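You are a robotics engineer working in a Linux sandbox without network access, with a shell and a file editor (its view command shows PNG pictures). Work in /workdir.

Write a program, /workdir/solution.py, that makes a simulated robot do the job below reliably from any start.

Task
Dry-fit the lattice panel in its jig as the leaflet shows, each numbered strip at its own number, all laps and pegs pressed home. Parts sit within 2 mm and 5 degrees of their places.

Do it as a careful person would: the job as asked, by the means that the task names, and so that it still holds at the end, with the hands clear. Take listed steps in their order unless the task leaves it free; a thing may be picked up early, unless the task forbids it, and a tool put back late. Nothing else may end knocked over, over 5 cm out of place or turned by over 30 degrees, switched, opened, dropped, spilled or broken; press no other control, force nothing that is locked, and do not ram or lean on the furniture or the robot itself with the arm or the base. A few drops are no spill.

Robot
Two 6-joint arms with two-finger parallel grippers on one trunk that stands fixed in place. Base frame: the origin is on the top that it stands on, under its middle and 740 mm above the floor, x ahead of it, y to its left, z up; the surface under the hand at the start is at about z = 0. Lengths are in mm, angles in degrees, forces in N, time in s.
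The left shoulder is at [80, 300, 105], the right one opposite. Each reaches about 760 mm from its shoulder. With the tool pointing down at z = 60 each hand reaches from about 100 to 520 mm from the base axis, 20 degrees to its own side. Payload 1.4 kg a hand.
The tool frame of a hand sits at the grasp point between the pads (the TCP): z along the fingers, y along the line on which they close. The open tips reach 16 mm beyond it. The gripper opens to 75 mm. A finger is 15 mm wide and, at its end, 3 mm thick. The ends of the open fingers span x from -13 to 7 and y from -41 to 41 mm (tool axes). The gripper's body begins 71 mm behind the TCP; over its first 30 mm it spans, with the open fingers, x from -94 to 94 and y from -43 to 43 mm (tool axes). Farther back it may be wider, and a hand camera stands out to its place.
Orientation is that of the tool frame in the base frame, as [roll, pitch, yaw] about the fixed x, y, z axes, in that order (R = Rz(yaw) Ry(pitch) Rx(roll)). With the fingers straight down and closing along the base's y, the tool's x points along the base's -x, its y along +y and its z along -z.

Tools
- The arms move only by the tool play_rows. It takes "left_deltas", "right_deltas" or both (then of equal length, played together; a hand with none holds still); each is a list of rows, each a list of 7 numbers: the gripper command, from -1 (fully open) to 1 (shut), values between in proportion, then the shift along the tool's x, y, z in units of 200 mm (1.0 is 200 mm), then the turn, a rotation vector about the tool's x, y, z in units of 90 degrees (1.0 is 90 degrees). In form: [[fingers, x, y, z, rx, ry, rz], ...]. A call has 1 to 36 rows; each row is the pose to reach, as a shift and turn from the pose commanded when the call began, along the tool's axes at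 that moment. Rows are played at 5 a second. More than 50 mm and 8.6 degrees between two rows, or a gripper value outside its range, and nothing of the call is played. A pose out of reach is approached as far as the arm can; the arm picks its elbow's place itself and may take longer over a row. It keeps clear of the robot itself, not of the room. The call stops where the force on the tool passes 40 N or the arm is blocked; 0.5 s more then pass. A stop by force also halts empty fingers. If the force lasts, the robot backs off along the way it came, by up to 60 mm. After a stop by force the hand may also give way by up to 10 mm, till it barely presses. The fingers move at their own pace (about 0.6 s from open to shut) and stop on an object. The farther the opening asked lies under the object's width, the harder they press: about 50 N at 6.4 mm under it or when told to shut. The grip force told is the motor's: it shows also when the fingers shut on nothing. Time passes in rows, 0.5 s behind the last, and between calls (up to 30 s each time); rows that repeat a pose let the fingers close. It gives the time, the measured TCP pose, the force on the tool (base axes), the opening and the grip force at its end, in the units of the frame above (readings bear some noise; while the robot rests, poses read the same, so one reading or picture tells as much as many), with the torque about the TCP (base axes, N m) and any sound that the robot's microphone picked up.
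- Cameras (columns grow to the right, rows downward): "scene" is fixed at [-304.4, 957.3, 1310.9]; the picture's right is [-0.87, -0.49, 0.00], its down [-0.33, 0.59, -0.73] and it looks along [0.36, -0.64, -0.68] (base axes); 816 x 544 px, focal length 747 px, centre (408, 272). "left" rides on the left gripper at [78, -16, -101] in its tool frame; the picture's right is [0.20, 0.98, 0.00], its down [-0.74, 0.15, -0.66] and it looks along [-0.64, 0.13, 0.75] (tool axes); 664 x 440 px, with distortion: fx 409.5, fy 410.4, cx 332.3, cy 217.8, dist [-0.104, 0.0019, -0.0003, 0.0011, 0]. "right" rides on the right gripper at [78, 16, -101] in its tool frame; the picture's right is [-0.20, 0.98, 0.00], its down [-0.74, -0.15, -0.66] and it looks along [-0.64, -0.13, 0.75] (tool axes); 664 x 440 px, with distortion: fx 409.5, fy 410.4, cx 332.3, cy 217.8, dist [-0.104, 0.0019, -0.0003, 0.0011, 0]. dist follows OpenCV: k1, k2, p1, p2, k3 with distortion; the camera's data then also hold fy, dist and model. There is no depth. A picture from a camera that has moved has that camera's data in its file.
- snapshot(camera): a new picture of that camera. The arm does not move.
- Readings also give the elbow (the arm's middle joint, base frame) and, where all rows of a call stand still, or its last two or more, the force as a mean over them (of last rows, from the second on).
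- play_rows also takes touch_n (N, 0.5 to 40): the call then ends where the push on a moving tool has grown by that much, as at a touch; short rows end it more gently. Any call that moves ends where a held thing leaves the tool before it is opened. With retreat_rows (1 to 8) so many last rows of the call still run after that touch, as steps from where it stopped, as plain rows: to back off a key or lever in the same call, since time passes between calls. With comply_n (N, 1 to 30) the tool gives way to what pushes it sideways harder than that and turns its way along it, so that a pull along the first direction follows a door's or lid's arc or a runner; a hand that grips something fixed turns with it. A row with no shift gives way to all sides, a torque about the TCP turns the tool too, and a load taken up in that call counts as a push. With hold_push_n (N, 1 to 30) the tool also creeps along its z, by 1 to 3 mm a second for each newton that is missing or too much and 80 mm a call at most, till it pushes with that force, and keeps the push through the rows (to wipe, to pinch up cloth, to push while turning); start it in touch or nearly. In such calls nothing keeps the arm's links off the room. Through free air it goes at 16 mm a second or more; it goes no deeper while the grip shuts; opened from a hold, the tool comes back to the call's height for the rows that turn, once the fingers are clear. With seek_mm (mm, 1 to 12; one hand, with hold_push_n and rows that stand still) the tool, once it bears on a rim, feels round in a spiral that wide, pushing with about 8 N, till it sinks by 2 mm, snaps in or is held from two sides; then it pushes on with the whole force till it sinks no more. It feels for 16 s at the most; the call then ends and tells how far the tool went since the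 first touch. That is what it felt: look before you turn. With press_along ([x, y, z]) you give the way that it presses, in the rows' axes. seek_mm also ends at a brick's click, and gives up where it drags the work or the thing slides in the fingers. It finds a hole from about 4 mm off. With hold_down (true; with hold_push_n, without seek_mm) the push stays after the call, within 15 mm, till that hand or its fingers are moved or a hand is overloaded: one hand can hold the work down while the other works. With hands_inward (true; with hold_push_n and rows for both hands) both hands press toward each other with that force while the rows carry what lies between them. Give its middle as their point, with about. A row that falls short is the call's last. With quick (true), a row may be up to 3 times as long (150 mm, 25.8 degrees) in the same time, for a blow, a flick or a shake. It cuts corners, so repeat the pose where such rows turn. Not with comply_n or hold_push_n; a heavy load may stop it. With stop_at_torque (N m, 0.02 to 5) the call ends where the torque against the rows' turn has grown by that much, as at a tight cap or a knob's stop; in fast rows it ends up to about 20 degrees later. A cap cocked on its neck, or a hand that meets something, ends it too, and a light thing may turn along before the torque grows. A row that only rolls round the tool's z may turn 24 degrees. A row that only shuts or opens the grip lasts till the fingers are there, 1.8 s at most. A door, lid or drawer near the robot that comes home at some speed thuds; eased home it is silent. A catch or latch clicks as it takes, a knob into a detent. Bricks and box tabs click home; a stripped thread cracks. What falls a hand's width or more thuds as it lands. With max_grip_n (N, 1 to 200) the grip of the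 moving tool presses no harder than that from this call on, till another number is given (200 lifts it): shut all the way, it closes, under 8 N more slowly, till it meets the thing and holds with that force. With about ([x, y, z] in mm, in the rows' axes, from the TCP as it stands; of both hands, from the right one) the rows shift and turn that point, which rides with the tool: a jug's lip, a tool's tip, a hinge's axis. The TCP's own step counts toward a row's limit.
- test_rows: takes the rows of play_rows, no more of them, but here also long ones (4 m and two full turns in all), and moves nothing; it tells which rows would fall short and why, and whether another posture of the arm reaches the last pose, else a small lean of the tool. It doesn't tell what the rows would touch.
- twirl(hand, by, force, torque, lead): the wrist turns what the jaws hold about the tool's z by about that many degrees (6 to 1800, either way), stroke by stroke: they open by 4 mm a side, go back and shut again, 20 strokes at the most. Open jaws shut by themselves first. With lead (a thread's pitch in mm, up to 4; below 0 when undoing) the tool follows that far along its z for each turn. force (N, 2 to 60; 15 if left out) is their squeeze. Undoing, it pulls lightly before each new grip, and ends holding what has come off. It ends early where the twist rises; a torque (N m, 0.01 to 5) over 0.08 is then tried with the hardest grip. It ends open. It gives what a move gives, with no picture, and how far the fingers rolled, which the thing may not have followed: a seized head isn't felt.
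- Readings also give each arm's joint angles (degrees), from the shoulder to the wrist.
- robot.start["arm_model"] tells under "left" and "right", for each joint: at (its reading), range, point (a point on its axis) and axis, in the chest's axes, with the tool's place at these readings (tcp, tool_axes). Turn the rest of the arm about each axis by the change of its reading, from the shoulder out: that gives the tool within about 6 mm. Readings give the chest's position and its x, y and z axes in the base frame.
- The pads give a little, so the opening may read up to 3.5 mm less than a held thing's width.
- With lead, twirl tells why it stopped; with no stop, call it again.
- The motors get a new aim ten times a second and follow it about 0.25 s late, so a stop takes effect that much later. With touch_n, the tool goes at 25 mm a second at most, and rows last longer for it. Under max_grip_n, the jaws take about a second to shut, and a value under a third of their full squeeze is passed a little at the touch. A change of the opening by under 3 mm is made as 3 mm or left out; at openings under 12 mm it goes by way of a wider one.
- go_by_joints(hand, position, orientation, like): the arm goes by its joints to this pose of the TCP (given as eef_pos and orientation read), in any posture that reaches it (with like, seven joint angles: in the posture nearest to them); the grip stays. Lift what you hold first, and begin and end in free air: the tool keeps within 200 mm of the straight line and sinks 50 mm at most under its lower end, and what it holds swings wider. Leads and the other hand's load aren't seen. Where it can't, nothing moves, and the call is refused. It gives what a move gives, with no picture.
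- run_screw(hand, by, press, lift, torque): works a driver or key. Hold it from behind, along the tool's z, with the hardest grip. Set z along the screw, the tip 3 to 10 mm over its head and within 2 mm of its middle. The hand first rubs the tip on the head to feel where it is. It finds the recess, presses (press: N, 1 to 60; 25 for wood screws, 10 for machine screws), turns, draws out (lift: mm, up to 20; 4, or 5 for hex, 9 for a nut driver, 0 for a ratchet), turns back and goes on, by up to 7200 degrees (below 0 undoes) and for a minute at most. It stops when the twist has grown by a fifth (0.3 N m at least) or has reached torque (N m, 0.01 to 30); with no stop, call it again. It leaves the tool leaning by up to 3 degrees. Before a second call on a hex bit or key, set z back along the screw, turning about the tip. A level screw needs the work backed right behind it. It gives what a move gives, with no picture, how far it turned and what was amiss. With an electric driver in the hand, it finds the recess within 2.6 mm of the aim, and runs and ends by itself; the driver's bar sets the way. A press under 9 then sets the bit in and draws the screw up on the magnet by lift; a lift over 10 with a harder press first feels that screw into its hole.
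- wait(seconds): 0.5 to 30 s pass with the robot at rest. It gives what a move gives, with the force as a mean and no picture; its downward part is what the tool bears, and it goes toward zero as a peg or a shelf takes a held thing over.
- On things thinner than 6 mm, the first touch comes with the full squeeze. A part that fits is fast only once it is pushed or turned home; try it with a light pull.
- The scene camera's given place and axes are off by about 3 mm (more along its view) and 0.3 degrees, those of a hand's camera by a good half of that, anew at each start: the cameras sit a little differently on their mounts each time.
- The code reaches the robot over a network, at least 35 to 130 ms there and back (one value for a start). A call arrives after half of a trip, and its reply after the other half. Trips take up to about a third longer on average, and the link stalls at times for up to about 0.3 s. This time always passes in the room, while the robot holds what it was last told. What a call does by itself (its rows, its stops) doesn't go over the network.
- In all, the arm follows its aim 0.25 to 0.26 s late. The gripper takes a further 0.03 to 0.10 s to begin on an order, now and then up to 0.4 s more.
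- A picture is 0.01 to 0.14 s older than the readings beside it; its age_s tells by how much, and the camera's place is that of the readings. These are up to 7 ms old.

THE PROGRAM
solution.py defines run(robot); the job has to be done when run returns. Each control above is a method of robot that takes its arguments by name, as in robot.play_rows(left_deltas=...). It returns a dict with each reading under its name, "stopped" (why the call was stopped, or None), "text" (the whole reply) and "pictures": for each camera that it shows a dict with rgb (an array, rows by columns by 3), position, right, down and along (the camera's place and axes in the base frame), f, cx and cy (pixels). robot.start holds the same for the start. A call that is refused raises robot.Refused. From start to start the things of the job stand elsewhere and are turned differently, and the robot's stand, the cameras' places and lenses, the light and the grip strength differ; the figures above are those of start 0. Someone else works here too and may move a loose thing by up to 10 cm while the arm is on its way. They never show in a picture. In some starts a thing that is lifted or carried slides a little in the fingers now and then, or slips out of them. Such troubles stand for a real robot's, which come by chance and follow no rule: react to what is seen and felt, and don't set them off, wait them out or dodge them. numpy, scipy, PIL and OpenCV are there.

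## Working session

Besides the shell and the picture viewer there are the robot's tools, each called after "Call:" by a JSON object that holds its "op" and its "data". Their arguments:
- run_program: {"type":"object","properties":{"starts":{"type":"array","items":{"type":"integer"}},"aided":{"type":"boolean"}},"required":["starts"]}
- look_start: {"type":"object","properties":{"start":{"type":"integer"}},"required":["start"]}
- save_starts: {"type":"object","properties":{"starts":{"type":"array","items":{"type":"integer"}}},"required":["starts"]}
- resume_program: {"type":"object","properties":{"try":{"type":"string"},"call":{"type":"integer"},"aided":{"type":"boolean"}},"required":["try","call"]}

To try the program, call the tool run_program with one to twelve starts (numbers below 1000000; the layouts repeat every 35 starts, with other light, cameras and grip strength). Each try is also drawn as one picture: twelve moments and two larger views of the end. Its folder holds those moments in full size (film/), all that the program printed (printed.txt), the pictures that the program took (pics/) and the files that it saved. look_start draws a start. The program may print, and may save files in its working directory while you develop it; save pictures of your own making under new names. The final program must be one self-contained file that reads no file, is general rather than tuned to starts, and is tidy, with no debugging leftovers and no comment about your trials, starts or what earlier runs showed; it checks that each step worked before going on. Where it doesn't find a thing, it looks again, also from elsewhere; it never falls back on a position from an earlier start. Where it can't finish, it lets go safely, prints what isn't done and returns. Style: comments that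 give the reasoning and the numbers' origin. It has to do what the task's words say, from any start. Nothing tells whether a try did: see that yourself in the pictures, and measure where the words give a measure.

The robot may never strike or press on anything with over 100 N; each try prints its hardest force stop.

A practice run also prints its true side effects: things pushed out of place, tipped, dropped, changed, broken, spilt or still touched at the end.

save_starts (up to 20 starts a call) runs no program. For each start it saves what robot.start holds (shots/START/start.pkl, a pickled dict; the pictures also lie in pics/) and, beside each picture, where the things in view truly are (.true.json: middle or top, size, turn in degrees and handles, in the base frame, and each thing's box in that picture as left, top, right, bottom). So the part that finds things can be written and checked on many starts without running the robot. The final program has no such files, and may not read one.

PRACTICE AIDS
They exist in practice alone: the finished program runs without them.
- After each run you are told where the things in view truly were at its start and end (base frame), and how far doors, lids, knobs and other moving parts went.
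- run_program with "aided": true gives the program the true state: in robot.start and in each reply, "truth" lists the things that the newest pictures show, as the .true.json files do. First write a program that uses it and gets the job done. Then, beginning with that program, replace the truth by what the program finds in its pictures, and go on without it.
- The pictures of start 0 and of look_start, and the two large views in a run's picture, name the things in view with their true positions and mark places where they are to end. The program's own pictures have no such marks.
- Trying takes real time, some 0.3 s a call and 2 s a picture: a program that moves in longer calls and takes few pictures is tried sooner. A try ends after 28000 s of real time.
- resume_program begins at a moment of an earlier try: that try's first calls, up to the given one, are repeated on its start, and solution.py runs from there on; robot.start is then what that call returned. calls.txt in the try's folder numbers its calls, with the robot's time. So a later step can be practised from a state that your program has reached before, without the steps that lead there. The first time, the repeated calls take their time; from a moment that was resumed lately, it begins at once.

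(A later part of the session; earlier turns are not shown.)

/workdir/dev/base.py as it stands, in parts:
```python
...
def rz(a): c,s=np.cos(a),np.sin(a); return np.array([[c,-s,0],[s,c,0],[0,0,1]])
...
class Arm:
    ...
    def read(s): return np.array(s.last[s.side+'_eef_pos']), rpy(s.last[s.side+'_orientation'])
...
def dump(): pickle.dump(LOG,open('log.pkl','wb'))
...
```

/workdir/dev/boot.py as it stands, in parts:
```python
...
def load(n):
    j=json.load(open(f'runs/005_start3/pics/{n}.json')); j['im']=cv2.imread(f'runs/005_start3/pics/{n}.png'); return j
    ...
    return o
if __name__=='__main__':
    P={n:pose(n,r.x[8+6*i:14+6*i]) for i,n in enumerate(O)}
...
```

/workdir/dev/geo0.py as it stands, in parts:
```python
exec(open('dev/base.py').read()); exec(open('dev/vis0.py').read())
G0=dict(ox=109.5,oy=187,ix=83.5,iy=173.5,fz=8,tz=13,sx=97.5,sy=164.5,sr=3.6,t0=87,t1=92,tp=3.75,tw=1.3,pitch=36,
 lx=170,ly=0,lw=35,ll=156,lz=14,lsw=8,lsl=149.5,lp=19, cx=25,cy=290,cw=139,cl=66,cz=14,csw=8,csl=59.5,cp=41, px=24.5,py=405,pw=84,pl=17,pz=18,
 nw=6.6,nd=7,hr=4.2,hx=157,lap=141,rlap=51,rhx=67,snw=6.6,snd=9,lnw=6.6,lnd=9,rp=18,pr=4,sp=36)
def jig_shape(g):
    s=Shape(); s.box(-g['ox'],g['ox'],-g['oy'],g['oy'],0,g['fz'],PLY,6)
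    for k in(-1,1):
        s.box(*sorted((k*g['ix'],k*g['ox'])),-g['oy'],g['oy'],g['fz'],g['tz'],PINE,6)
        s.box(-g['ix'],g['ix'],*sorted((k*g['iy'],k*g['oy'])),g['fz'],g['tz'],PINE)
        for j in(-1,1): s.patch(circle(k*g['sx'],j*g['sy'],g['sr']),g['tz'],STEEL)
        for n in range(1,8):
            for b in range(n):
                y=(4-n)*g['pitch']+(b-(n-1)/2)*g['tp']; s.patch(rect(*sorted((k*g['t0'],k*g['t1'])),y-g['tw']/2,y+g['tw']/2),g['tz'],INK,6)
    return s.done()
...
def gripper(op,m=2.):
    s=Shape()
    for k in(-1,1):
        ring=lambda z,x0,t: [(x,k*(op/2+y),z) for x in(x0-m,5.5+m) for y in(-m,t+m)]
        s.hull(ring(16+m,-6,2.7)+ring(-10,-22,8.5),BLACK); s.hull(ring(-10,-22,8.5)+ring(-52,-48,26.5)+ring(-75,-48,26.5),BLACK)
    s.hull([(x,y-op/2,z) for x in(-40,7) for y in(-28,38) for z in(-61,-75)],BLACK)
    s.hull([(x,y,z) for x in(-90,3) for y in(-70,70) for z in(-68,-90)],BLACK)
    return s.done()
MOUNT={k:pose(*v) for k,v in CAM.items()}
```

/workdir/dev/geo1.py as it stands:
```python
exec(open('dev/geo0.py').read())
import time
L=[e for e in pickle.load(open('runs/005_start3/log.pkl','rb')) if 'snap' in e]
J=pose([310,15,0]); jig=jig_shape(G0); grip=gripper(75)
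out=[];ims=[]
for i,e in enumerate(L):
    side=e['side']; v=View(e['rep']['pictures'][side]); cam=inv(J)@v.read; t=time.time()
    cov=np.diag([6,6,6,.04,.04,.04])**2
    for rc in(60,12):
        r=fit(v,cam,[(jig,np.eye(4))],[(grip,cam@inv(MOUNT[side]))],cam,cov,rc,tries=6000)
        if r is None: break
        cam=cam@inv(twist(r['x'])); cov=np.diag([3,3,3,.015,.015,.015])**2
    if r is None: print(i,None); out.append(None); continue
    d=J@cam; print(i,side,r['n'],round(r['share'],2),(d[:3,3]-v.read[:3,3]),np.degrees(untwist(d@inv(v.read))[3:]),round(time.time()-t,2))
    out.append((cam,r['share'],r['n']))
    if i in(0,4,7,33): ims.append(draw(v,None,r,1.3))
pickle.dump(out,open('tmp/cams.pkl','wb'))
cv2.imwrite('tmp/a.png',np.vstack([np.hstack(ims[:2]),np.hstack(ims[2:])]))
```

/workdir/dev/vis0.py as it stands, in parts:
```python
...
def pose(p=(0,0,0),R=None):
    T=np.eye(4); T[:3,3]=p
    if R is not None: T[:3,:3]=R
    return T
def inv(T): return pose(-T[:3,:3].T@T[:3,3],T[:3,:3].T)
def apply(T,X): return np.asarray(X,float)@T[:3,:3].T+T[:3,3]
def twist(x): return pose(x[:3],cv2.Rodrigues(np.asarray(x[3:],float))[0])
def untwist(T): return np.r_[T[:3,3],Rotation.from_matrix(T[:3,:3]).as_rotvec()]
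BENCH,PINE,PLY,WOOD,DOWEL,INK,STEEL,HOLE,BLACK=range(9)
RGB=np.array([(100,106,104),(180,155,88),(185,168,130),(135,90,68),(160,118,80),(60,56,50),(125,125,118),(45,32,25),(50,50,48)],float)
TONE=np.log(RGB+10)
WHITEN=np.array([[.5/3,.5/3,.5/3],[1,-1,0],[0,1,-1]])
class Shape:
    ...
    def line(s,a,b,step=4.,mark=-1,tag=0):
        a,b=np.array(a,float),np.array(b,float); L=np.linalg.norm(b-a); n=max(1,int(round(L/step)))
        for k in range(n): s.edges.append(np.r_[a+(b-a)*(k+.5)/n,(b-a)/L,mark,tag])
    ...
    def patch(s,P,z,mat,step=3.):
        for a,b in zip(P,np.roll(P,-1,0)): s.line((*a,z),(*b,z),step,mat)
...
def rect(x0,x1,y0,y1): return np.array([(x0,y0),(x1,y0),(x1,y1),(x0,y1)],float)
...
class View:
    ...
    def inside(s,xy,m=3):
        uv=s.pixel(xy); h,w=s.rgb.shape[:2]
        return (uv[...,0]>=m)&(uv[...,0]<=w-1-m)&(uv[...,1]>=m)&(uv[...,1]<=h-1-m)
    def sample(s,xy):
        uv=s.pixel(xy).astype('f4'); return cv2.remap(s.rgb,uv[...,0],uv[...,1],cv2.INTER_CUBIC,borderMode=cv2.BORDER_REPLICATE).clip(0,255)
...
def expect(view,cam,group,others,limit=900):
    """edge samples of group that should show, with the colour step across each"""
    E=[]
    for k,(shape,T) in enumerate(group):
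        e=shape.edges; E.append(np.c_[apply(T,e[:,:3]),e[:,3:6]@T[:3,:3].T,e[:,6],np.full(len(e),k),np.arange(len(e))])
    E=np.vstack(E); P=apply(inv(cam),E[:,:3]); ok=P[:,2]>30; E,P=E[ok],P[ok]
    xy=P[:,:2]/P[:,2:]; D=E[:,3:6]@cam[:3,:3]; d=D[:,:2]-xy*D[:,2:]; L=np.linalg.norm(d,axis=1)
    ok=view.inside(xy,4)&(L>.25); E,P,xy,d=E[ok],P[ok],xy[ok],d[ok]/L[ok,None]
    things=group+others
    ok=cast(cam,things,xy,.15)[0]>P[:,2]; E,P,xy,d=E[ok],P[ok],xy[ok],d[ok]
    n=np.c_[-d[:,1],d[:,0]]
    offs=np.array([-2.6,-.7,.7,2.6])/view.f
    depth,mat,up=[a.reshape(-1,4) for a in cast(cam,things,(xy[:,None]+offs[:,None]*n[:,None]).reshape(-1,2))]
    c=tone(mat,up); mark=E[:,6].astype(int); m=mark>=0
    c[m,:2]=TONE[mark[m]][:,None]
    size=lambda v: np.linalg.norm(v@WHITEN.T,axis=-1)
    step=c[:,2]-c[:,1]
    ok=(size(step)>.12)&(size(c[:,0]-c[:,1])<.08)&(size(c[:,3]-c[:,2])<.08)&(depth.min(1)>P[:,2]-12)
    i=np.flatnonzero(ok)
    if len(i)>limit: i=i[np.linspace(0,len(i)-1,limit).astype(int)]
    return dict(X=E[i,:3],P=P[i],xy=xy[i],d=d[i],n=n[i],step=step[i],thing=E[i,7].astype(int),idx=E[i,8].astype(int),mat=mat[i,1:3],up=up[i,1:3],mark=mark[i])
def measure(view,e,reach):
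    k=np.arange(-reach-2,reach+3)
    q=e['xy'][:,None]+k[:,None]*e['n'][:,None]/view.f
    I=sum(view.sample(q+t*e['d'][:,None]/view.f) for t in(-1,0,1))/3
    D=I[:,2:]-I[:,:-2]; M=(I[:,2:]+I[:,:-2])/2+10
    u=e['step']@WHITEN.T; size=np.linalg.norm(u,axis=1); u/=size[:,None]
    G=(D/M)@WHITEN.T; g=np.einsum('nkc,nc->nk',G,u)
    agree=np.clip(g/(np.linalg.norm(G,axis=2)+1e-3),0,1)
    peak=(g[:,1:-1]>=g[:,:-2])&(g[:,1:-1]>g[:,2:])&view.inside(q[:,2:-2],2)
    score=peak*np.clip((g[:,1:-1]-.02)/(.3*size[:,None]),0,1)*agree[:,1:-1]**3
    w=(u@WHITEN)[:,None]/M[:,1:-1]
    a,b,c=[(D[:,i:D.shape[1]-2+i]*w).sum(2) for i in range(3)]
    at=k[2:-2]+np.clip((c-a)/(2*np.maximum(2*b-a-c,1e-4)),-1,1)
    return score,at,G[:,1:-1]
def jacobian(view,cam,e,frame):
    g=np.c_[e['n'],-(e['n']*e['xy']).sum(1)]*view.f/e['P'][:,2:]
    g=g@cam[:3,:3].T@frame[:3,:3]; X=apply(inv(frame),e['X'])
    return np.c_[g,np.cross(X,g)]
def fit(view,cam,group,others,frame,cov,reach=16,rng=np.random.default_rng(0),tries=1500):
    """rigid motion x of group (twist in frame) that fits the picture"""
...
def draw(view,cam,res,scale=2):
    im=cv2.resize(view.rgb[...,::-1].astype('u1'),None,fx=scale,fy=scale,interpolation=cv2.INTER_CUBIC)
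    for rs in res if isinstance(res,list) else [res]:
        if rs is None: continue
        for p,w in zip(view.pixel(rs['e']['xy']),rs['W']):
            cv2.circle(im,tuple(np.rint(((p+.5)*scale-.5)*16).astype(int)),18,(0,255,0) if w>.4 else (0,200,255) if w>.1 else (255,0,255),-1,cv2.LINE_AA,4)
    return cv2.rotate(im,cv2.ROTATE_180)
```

View /workdir/tmp/a.png

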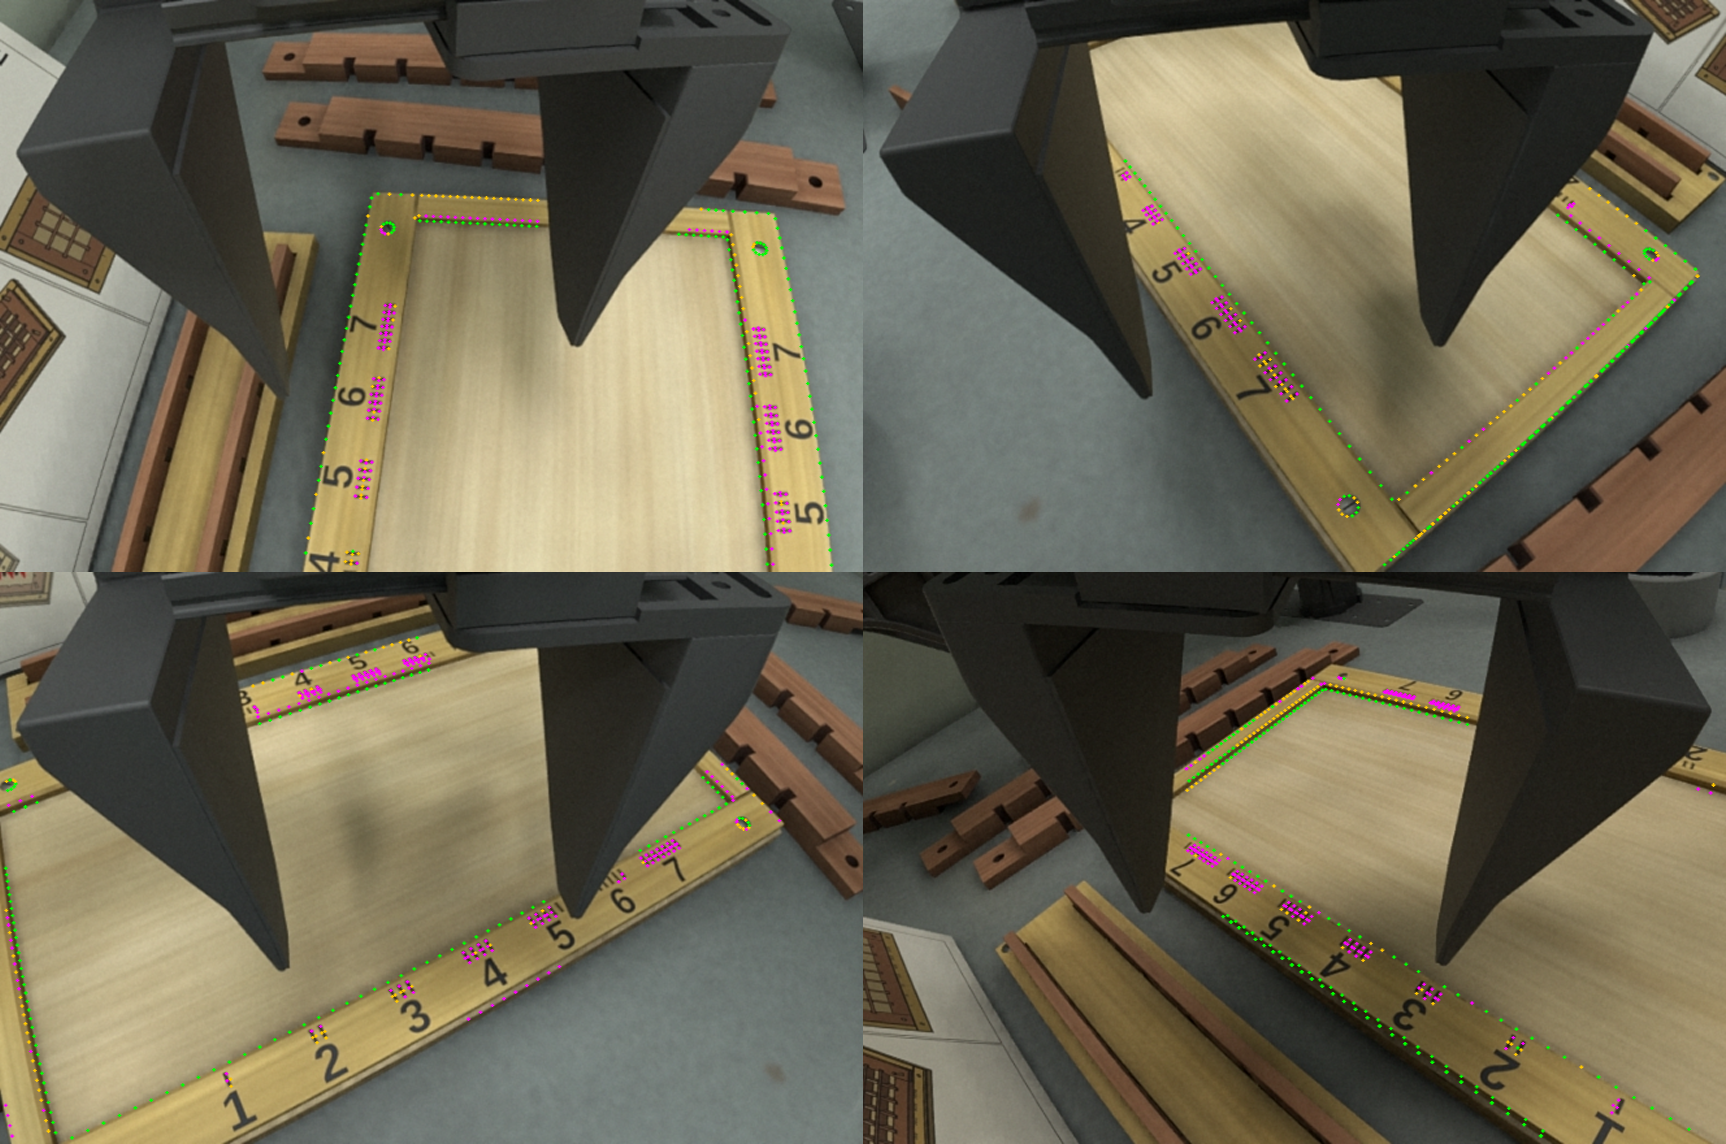

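```bash
cd /workdir; python3 - <<'EOF'
s=open('dev/vis0.py').read()
s=s.replace("BENCH,PINE,PLY,WOOD,DOWEL,INK,STEEL,HOLE,BLACK=range(9)","BENCH,PINE,PLY,WOOD,DOWEL,INK,STEEL,HOLE,BLACK,PAINT=range(10)")
s=s.replace("(60,56,50),(125,125,118),(45,32,25),(50,50,48)]","(95,85,55),(125,125,118),(45,32,25),(50,50,48),(190,160,140)]")
s=s.replace("mark=mark[i])","mark=mark[i],ridge=np.isin(mark[i],(INK,PAINT)))")
s=s.replace("""    k=np.arange(-reach-2,reach+3)""","""    k=np.arange(-reach-3,reach+4)""")
s=s.replace("""    D=I[:,2:]-I[:,:-2]; M=(I[:,2:]+I[:,:-2])/2+10
""","""    D=np.where(e['ridge'][:,None,None],(I[:,4:]+I[:,:-4])/2-I[:,2:-2],I[:,3:-1]-I[:,1:-3]); M=(I[:,3:-1]+I[:,1:-3])/2+10
""")
s=s.replace("view.inside(q[:,2:-2],2)","view.inside(q[:,3:-3],2)").replace("at=k[2:-2]+","at=k[3:-3]+")
open('dev/vis0.py','w').write(s)
s=open('dev/geo0.py').read()
s=s.replace("s.patch(rect(*sorted((k*g['t0'],k*g['t1'])),y-g['tw']/2,y+g['tw']/2),g['tz'],INK,6)","s.line((k*g['t0'],y,g['tz']),(k*g['t1'],y,g['tz']),2.5,INK)")
open('dev/geo0.py','w').write(s)
EOF
python3 dev/geo1.py | awk '{printf "%s:%s/%s ", $1,$3,$4}'
cat > dev/geo2.py <<'EOF'
exec(open('dev/geo0.py').read())
L=[e for e in pickle.load(open('runs/005_start3/log.pkl','rb')) if 'snap' in e]
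C=pickle.load(open('tmp/cams.pkl','rb'))
def ortho(i,x0,x1,y0,y1,z,s,cam=None):
    v=View(L[i]['rep']['pictures'][L[i]['side']]); cam=C[i][0] if cam is None else cam
    xs=np.arange(x1,x0,-1/s); ys=np.arange(y1,y0,-1/s); Y,X=np.meshgrid(ys,xs)
    P=apply(inv(cam),np.stack([X,Y,X*0+z],-1)); xy=P[...,:2]/P[...,2:]
    o=(v.sample(xy)*v.inside(xy,0)[...,None]*1.3).clip(0,255)[...,::-1].astype('u1').copy()
    for v in range(int(np.ceil(x0/10))*10,x1,10): cv2.line(o,(0,int((x1-v)*s)),(8,int((x1-v)*s)),(0,255,255)); cv2.putText(o,str(v),(10,int((x1-v)*s)+4),0,.35,(0,255,255))
    for v in range(int(np.ceil(y0/10))*10,y1,20): cv2.line(o,(int((y1-v)*s),0),(int((y1-v)*s),8),(0,255,255)); cv2.putText(o,str(abs(v)),(int((y1-v)*s)-10,20),0,.35,(0,255,255))
    return o
if __name__=='__main__':
    a=ortho(56,-130,180,170,440,14,2.5); b=ortho(57,-130,180,170,440,14,2.5); c=ortho(33,100,220,-180,0,14,3.75); d=ortho(40,100,220,0,180,14,3.75)
    cv2.imwrite('tmp/a.png',np.vstack([np.hstack([a,b]),np.hstack([d,c])]))
EOF
python3 dev/geo2.py
```

```text
0:290/0.47 1:384/0.45 2:232/0.3 3:586/0.36 4:323/0.46 5:440/0.47 6:269/0.49 7:310/0.41 8:315/0.43 9:243/0.46 10:374/0.49 11:290/0.49 12:471/0.45 13:772/0.54 14:269/0.48 15:111/0.6 16:202/0.48 17:403/0.42 18:156/0.42 19:731/0.45 20:442/0.46 21:146/0.58 22:222/0.65 23:99/0.62 24:49/0.57 25:/ 26:221/0.37 27:61/0.59 28:/ 29:/ 30:492/0.4 31:196/0.58 32:179/0.46 33:359/0.43 34:412/0.38 35:330/0.42 36:482/0.4 37:332/0.53 38:592/0.31 39:230/0.55 40:215/0.55 41:151/0.53 42:180/0.55 43:312/0.38 44:468/0.35 45:75/0.58 46:218/0.51 47:365/0.35 48:172/0.53 49:300/0.44 50:350/0.38 51:381/0.37 52:/ 53:14/0.49 54:71/0.47 55:231/0.53 56:196/0.58 57:100/0.53 58:/ 59:25/0.46 60:60/0.2 61:/ 
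```

View /workdir/tmp/a.png

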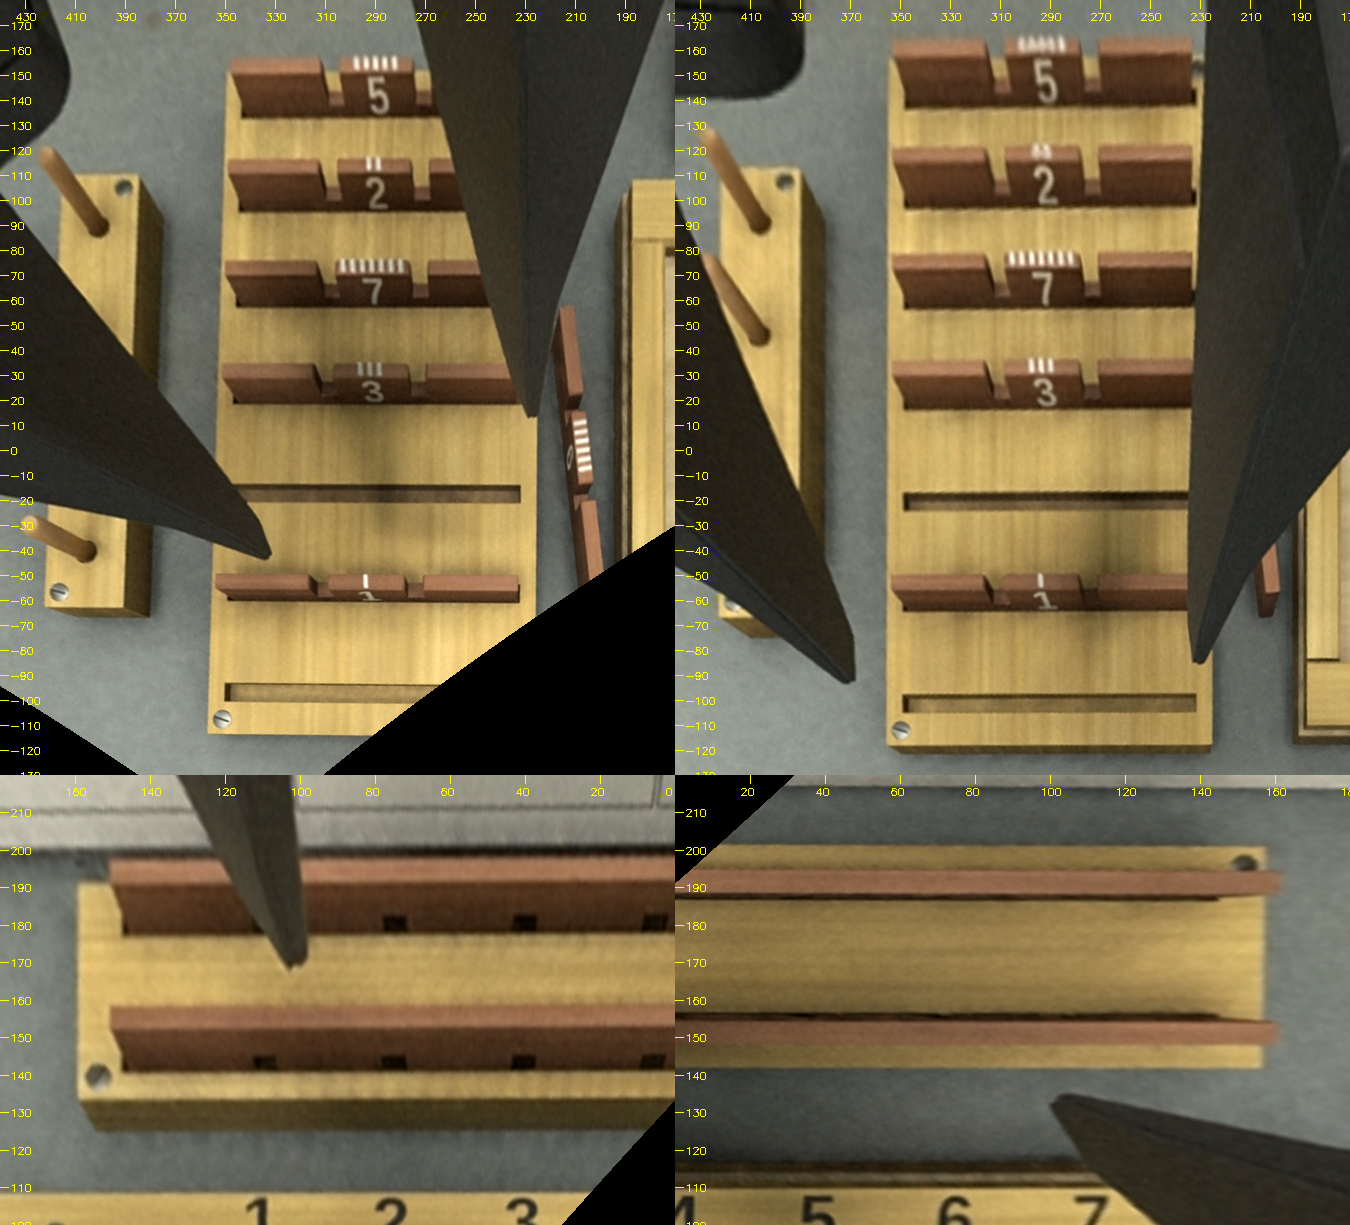

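```bash
cd /workdir; cat > dev/geo3.py <<'EOF'
exec(open('dev/geo0.py').read())
import sys,os
L=[e for e in pickle.load(open('runs/005_start3/log.pkl','rb')) if 'snap' in e]
C=pickle.load(open('tmp/cams.pkl','rb'))
g=dict(G0); g.update(lx=168,lw=30,ll=158,lz=13,cx=23,cw=138,cl=65,cz=13,px=23,pw=85,pl=16,pz=16,lsw=7,csw=7,lsl=148.5,csl=58.5,SL=346,z0=7)
for n,(x,y,a) in dict(s1=(321,-219,-5),s2=(346,-291,-2),r1=(352,-410,60),r2=(513,-419,-45),c1=(147,181,-69),c2=(310,222,6)).items(): g.update({n+'x':x-312,n+'y':y-15,n+'a':a})
J=pose([310,15,0]); cams=[c[0] if c and c[2]>40 and i not in(2,18,60,41) else None for i,c in enumerate(C)]
if os.path.exists('tmp/ba.pkl'): g2,cams=pickle.load(open('tmp/ba.pkl','rb')); g.update(g2)
exec(sys.argv[2] if len(sys.argv)>2 else '')
cache={}
def memo(f,g):
    class Rec(dict):
        used=set()
        def __getitem__(s,k): s.used.add(k); return dict.__getitem__(s,k)
    if f.__name__ not in cache: r=Rec(g); f(r); cache[f.__name__]=sorted(r.used)+['SL']
    key=(f.__name__,)+tuple(g[k] for k in cache[f.__name__])
    if key not in cache: cache[key]=f(g)
    return cache[key]
def world(g):
    P=lambda x,y,z,a: pose([x,y,z],rz(np.radians(a)))
    W=[(memo(f,g),np.eye(4)) for f in(jig_shape,lrack,crack,pblock)]
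    W+=[(memo(longs,g),P(g['lx']+k*g['lp'],g['ly'],g['z0'],90)) for k in(-1,1)]
    W+=[(memo(cross,g),P(g['cx']+k*g['cp'],g['cy'],g['z0'],90)) for k in(-2,0,1,2,3)]
    W+=[(memo(peg,g),P(g['px']+k*45,g['py'],5,0)) for k in(-1.5,-.5,.5,1.5)]
    W+=[(memo(f,g),P(g[n+'x'],g[n+'y'],0,g[n+'a'])) for n,f in dict(s1=stile,s2=stile,r1=rail,r2=rail,c1=cross,c2=cross).items()]
    return W
grip=gripper(75); V=[View(e['rep']['pictures'][e['side']]) for e in L]
keys=[k for k in g if k not in('tw','SL','z0','sr')]
def pts(W,e): 
    X=np.zeros((len(e['X']),3))
    for k in np.unique(e['thing']): m=e['thing']==k; X[m]=apply(W[k][1],W[k][0].edges[e['idx'][m],:3])
    return X
for it in range(int(sys.argv[1])):
    W=world(g); Wd=[]
    for k in keys:
        for h in(1e-3,-1e-3):
            w=world({**g,k:g[k]+h})
            if all(len(a[0].edges)==len(b[0].edges) for a,b in zip(w,W)): Wd.append((w,h)); break
        else: Wd.append((W,1))
    A=np.eye(len(keys))*.3; b=np.zeros(len(keys)); R=[]
    for i,v in enumerate(V):
        side=L[i]['side']; fresh=cams[i] is None
        if fresh:
            j=min([j for j in range(len(V)) if cams[j] is not None and L[j]['side']==side],key=lambda j:np.linalg.norm(untwist(inv(V[j].read)@v.read)*[1,1,1,300,300,300]))
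            cams[i]=cams[j]@inv(V[j].read)@v.read
        cam=cams[i]
        for rc,cov in ([(40,np.diag([6,6,6,.03,.03,.03])**2)] if fresh else [])+[(8,np.diag([3,3,3,.015,.015,.015])**2)]:
            r=fit(v,cam,W,[(grip,cam@inv(MOUNT[side]))],cam,cov,rc,tries=4000); cam=cam@inv(twist(r['x']))
        cams[i]=cam; e=expect(v,cam,W,[(grip,cam@inv(MOUNT[side]))],3000); sc,at,G=measure(v,e,4); Jc=jacobian(v,cam,e,np.eye(4))
        w=sc*np.exp(-at**2/(2*(1.5 if it<int(sys.argv[1])-2 else .9)**2)); k=w.argmax(1); n=np.arange(len(k)); w=w[n,k]; res=at[n,k]
        X=pts(W,e); Jg=np.array([((pts(wd,e)-X)/h*Jc[:,:3]).sum(1) for wd,h in Wd]).T
        Acc=Jc.T*w@Jc+1e-3*np.eye(6); Acg=Jc.T*w@Jg; S=np.linalg.solve(Acc,Acg)
        A+=Jg.T*w@Jg-Acg.T@S; b+=Jg.T@(w*res)-S.T@(Jc.T@(w*res)); R.append(dict(e=e,W=w,r=res,G=G[n,k],J=Jc,S=sc[n,k]))
    d=np.linalg.solve(A,b)
    for k,x in zip(keys,d): g[k]=g[k]+x*1.2
    print(it,np.mean(np.concatenate([r['W'] for r in R])).round(3),np.abs(d).max().round(2))
sd=np.sqrt(np.diag(np.linalg.inv(A)))
print(' '.join(f'{k}={g[k]:.2f}'+('?' if s>.2 else '') for k,s in zip(keys,sd))); print(' '.join(f"{i}:{r['W'].mean():.2f}" for i,r in enumerate(R)))
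pickle.dump((g,cams),open('tmp/ba.pkl','wb')); pickle.dump(R,open('tmp/bar.pkl','wb'))
ims=[draw(V[i],None,R[i],1.3) for i in(22,25,26,57,60,40)]
cv2.imwrite('tmp/a.png',np.vstack([np.hstack(ims[:2]),np.hstack(ims[2:4]),np.hstack(ims[4:])]))
EOF
rm -f tmp/ba.pkl; time python3 dev/geo3.py 8
```

```text
0 0.479 2.19
1 0.571 1.58
2 0.608 0.74
3 0.605 0.68
4 0.612 1.11
5 0.616 0.58
6 0.582 0.34
7 0.583 0.19
ox=110.04 oy=188.06 ix=83.10 iy=173.09 fz=13.09 tz=17.29 sx=97.70 sy=165.17 t0=87.00? t1=92.00? tp=3.70 pitch=36.02 lx=170.11 ly=0.06 lw=29.85 ll=162.17 lz=11.94 lsw=7.35 lsl=149.67 lp=19.05 cx=25.04 cy=290.63 cw=140.32 cl=66.21 cz=11.95 csw=7.68 csl=59.66 cp=41.08 px=24.99 py=405.96 pw=90.19 pl=16.05 pz=15.98 nw=7.04 nd=6.93 hr=4.14 hx=157.11 lap=140.77 rlap=50.41? rhx=67.00 snw=6.83 snd=9.38 lnw=7.98? lnd=4.19 rp=18.07 pr=3.80 sp=35.99 s1x=10.63 s1y=-234.76 s1a=-5.38 s2x=36.02 s2y=-306.52 s2a=-1.79 r1x=42.26 r1y=-425.87 r1a=59.74 r2x=203.24 r2y=-434.29 r2a=-44.94 c1x=-163.67 c1y=166.10 c1a=-69.08 c2x=-0.04 c2y=207.42 c2a=6.46
0:0.66 1:0.55 2:0.61 3:0.53 4:0.56 5:0.55 6:0.53 7:0.64 8:0.66 9:0.64 10:0.60 11:0.60 12:0.48 13:0.55 14:0.50 15:0.55 16:0.52 17:0.51 18:0.48 19:0.55 20:0.62 21:0.75 22:0.63 23:0.78 24:0.77 25:0.74 26:0.61 27:0.76 28:0.80 29:0.73 30:0.59 31:0.56 32:0.68 33:0.56 34:0.61 35:0.56 36:0.62 37:0.52 38:0.44 39:0.55 40:0.53 41:0.56 42:0.56 43:0.65 44:0.53 45:0.51 46:0.56 47:0.60 48:0.56 49:0.57 50:0.51 51:0.61 52:0.59 53:0.59 54:0.52 55:0.53 56:0.54 57:0.53 58:0.53 59:0.52 60:0.52 61:0.56
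real	0m54.524s
user	1m41.831s
sys	0m1.852s
```

View /workdir/tmp/a.png

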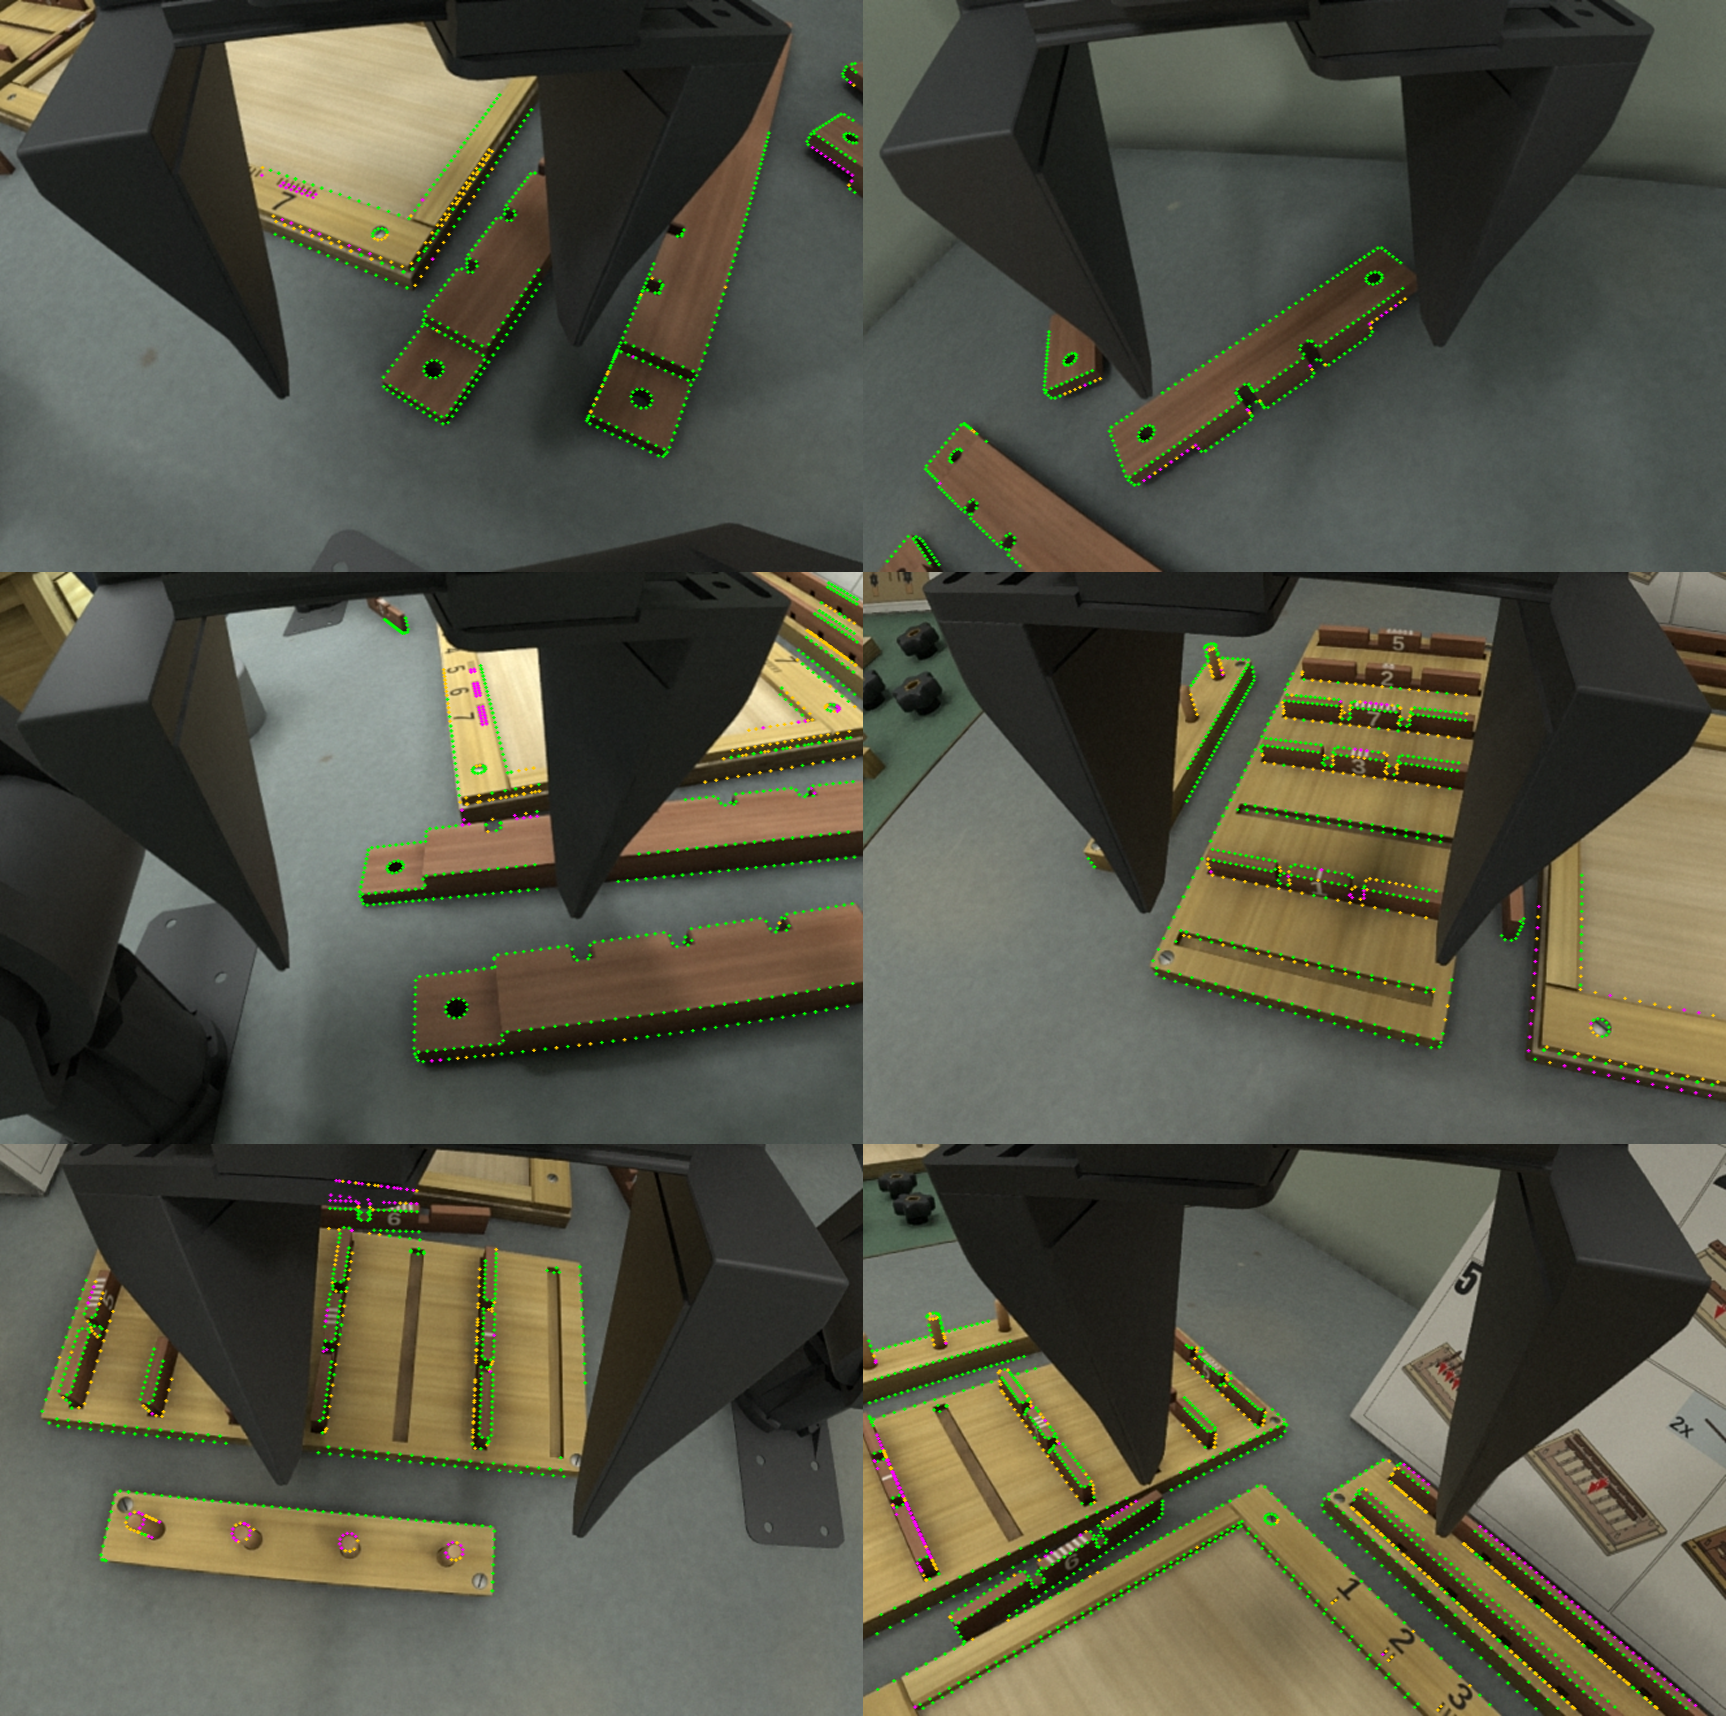

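```bash
cd /workdir; cat > dev/stat.py <<'EOF'
exec(open('dev/geo0.py').read())
R=pickle.load(open('tmp/bar.pkl','rb')); N='BENCH PINE PLY WOOD DOWEL INK STEEL HOLE BLACK PAINT'.split()
from collections import defaultdict
D=defaultdict(list)
for r in R:
    e=r['e']
    for i in range(len(r['W'])):
        a=[N[m]+('^' if u>.5 else '|') for m,u in zip(e['mat'][i],e['up'][i])]
        if e['mark'][i]>=0: a[0]='*'+N[e['mark'][i]]
        s=1 if a[0]<=a[1] else -1
        D[tuple(a[::s])].append(np.r_[r['W'][i],r['S'][i],s*r['r'][i],s*e['step'][i]@WHITEN.T,s*r['G'][i]])
for k,v in sorted(D.items()):
    v=np.array(v); m=v[v[:,1]>0]
    if len(v)>100: print(k,len(v),'W %.2f S %.2f'%tuple(v[:,:2].mean(0)),'bias %.2f mad %.2f'%(np.median(m[:,2]),np.median(np.abs(m[:,2]-np.median(m[:,2])))),'exp',v[0,3:6],'got',np.median(m[:,6:],0),m[:,6:].std(0))
L=[e for e in pickle.load(open('runs/005_start3/log.pkl','rb')) if 'snap' in e]; g,cams=pickle.load(open('tmp/ba.pkl','rb'))
def side(i,o,u,w,h,s=14):
    v=View(L[i]['rep']['pictures'][L[i]['side']]); A,Z=np.meshgrid(np.arange(0,w,1/s),np.arange(h,-4,-1/s))
    P=apply(inv(cams[i]),np.array(o)+A[...,None]*np.array(u)+Z[...,None]*[0,0,1]); xy=P[...,:2]/P[...,2:]
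    im=(v.sample(xy)*1.5).clip(0,255)[...,::-1].astype('u1').copy()
    for z in range(0,h,2): cv2.line(im,(0,int((h-z)*s)),(10,int((h-z)*s)),(0,255,255)); cv2.putText(im,str(z),(12,int((h-z)*s)+4),0,.4,(0,255,255))
    return im
cv2.imwrite('tmp/a.png',np.vstack([np.hstack([side(26,(-100,-188,0),(1,0,0),45,22),side(22,(-110,-150,0),(0,-1,0),45,22)]),np.hstack([side(40,(40,-173.1,0),(1,0,0),45,22) if 0 else side(4,(45,-173.2,0),(1,0,0),45,22),side(40,(83.2,130,0),(0,1,0),45,22)])]))
EOF
python3 dev/stat.py
```

```text
('*HOLE', 'WOOD^') 792 W 0.60 S 0.61 bias -0.01 mad 0.09 exp [0.44 0.1  0.07] got [ 0.45 -0.09 -0.07] [0.13 0.06 0.08]
('*INK', 'PINE^') 2567 W 0.09 S 0.15 bias -0.11 mad 1.01 exp [0.26 0.04 0.14] got [ 0.25 -0.03 -0.12] [0.12 0.02 0.07]
('*STEEL', 'PINE^') 873 W 0.50 S 0.71 bias -0.49 mad 0.51 exp [0.05 0.14 0.47] got [0.03 0.07 0.19] [0.09 0.03 0.05]
('BENCH^', 'DOWEL|') 210 W 0.83 S 0.88 bias 0.00 mad 0.15 exp [-0.2   0.34  0.33] got [-0.19  0.16  0.22] [0.09 0.02 0.04]
('BENCH^', 'PINE^') 4578 W 0.69 S 0.75 bias -0.01 mad 0.16 exp [0.12 0.19 0.5 ] got [0.13 0.09 0.19] [0.07 0.02 0.03]
('BENCH^', 'PINE|') 1783 W 0.80 S 0.85 bias 0.13 mad 0.13 exp [-0.13  0.19  0.5 ] got [-0.15  0.1   0.25] [0.07 0.02 0.04]
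('BENCH^', 'PLY|') 887 W 0.25 S 0.74 bias -1.40 mad 0.80 exp [-0.05  0.14  0.22] got [-0.1   0.1   0.18] [0.08 0.04 0.05]
('BENCH^', 'WOOD^') 5245 W 0.71 S 0.76 bias -0.01 mad 0.15 exp [-0.04  0.42  0.23] got [0.04 0.17 0.11] [0.07 0.03 0.02]
('BENCH^', 'WOOD|') 4914 W 0.73 S 0.80 bias 0.13 mad 0.15 exp [-0.29  0.42  0.23] got [-0.22  0.18  0.14] [0.11 0.04 0.04]
('DOWEL^', 'DOWEL|') 101 W 0.15 S 0.37 bias -0.77 mad 1.19 exp [-0.25  0.    0.  ] got [-0.09  0.03  0.05] [0.06 0.03 0.05]
('DOWEL^', 'PINE^') 144 W 0.14 S 0.24 bias -0.72 mad 0.63 exp [ 0.08 -0.14  0.17] got [ 0.02 -0.03  0.05] [0.08 0.02 0.05]
('DOWEL|', 'PINE^') 349 W 0.19 S 0.24 bias 0.27 mad 0.33 exp [ 0.33 -0.14  0.17] got [ 0.26 -0.09 -0.13] [0.12 0.03 0.09]
('PINE^', 'PINE|') 5564 W 0.56 S 0.66 bias 0.15 mad 0.21 exp [-0.25  0.    0.  ] got [-0.33  0.05  0.18] [0.11 0.03 0.07]
('PINE^', 'PLY^') 1667 W 0.54 S 0.87 bias -0.48 mad 0.65 exp [ 0.08 -0.05 -0.28] got [ 0.04 -0.03 -0.14] [0.04 0.01 0.03]
('PINE^', 'WOOD^') 3107 W 0.53 S 0.56 bias 0.02 mad 0.16 exp [-0.17  0.23 -0.27] got [-0.08  0.09 -0.07] [0.09 0.04 0.06]
('PINE^', 'WOOD|') 7785 W 0.33 S 0.36 bias 0.00 mad 0.10 exp [-0.42  0.23 -0.27] got [-0.43  0.14  0.12] [0.1  0.03 0.08]
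('PINE|', 'PLY^') 2222 W 0.93 S 0.96 bias 0.01 mad 0.12 exp [ 0.33 -0.05 -0.28] got [ 0.32 -0.09 -0.26] [0.08 0.02 0.06]
('PINE|', 'PLY|') 1148 W 0.56 S 0.67 bias -0.05 mad 0.28 exp [ 0.08 -0.05 -0.28] got [ 0.21 -0.05 -0.21] [0.1  0.03 0.07]
('PINE|', 'WOOD^') 226 W 0.20 S 0.21 bias 0.00 mad 0.05 exp [ 0.08  0.23 -0.27] got [ 0.37 -0.   -0.24] [0.12 0.05 0.09]
('PINE|', 'WOOD|') 144 W 0.15 S 0.27 bias -0.55 mad 0.85 exp [-0.17  0.23 -0.27] got [-0.05  0.09 -0.06] [0.22 0.06 0.12]
('WOOD^', 'WOOD|') 9408 W 0.72 S 0.76 bias 0.06 mad 0.10 exp [-0.25  0.    0.  ] got [-0.31  0.07  0.11] [0.09 0.04 0.06]
```

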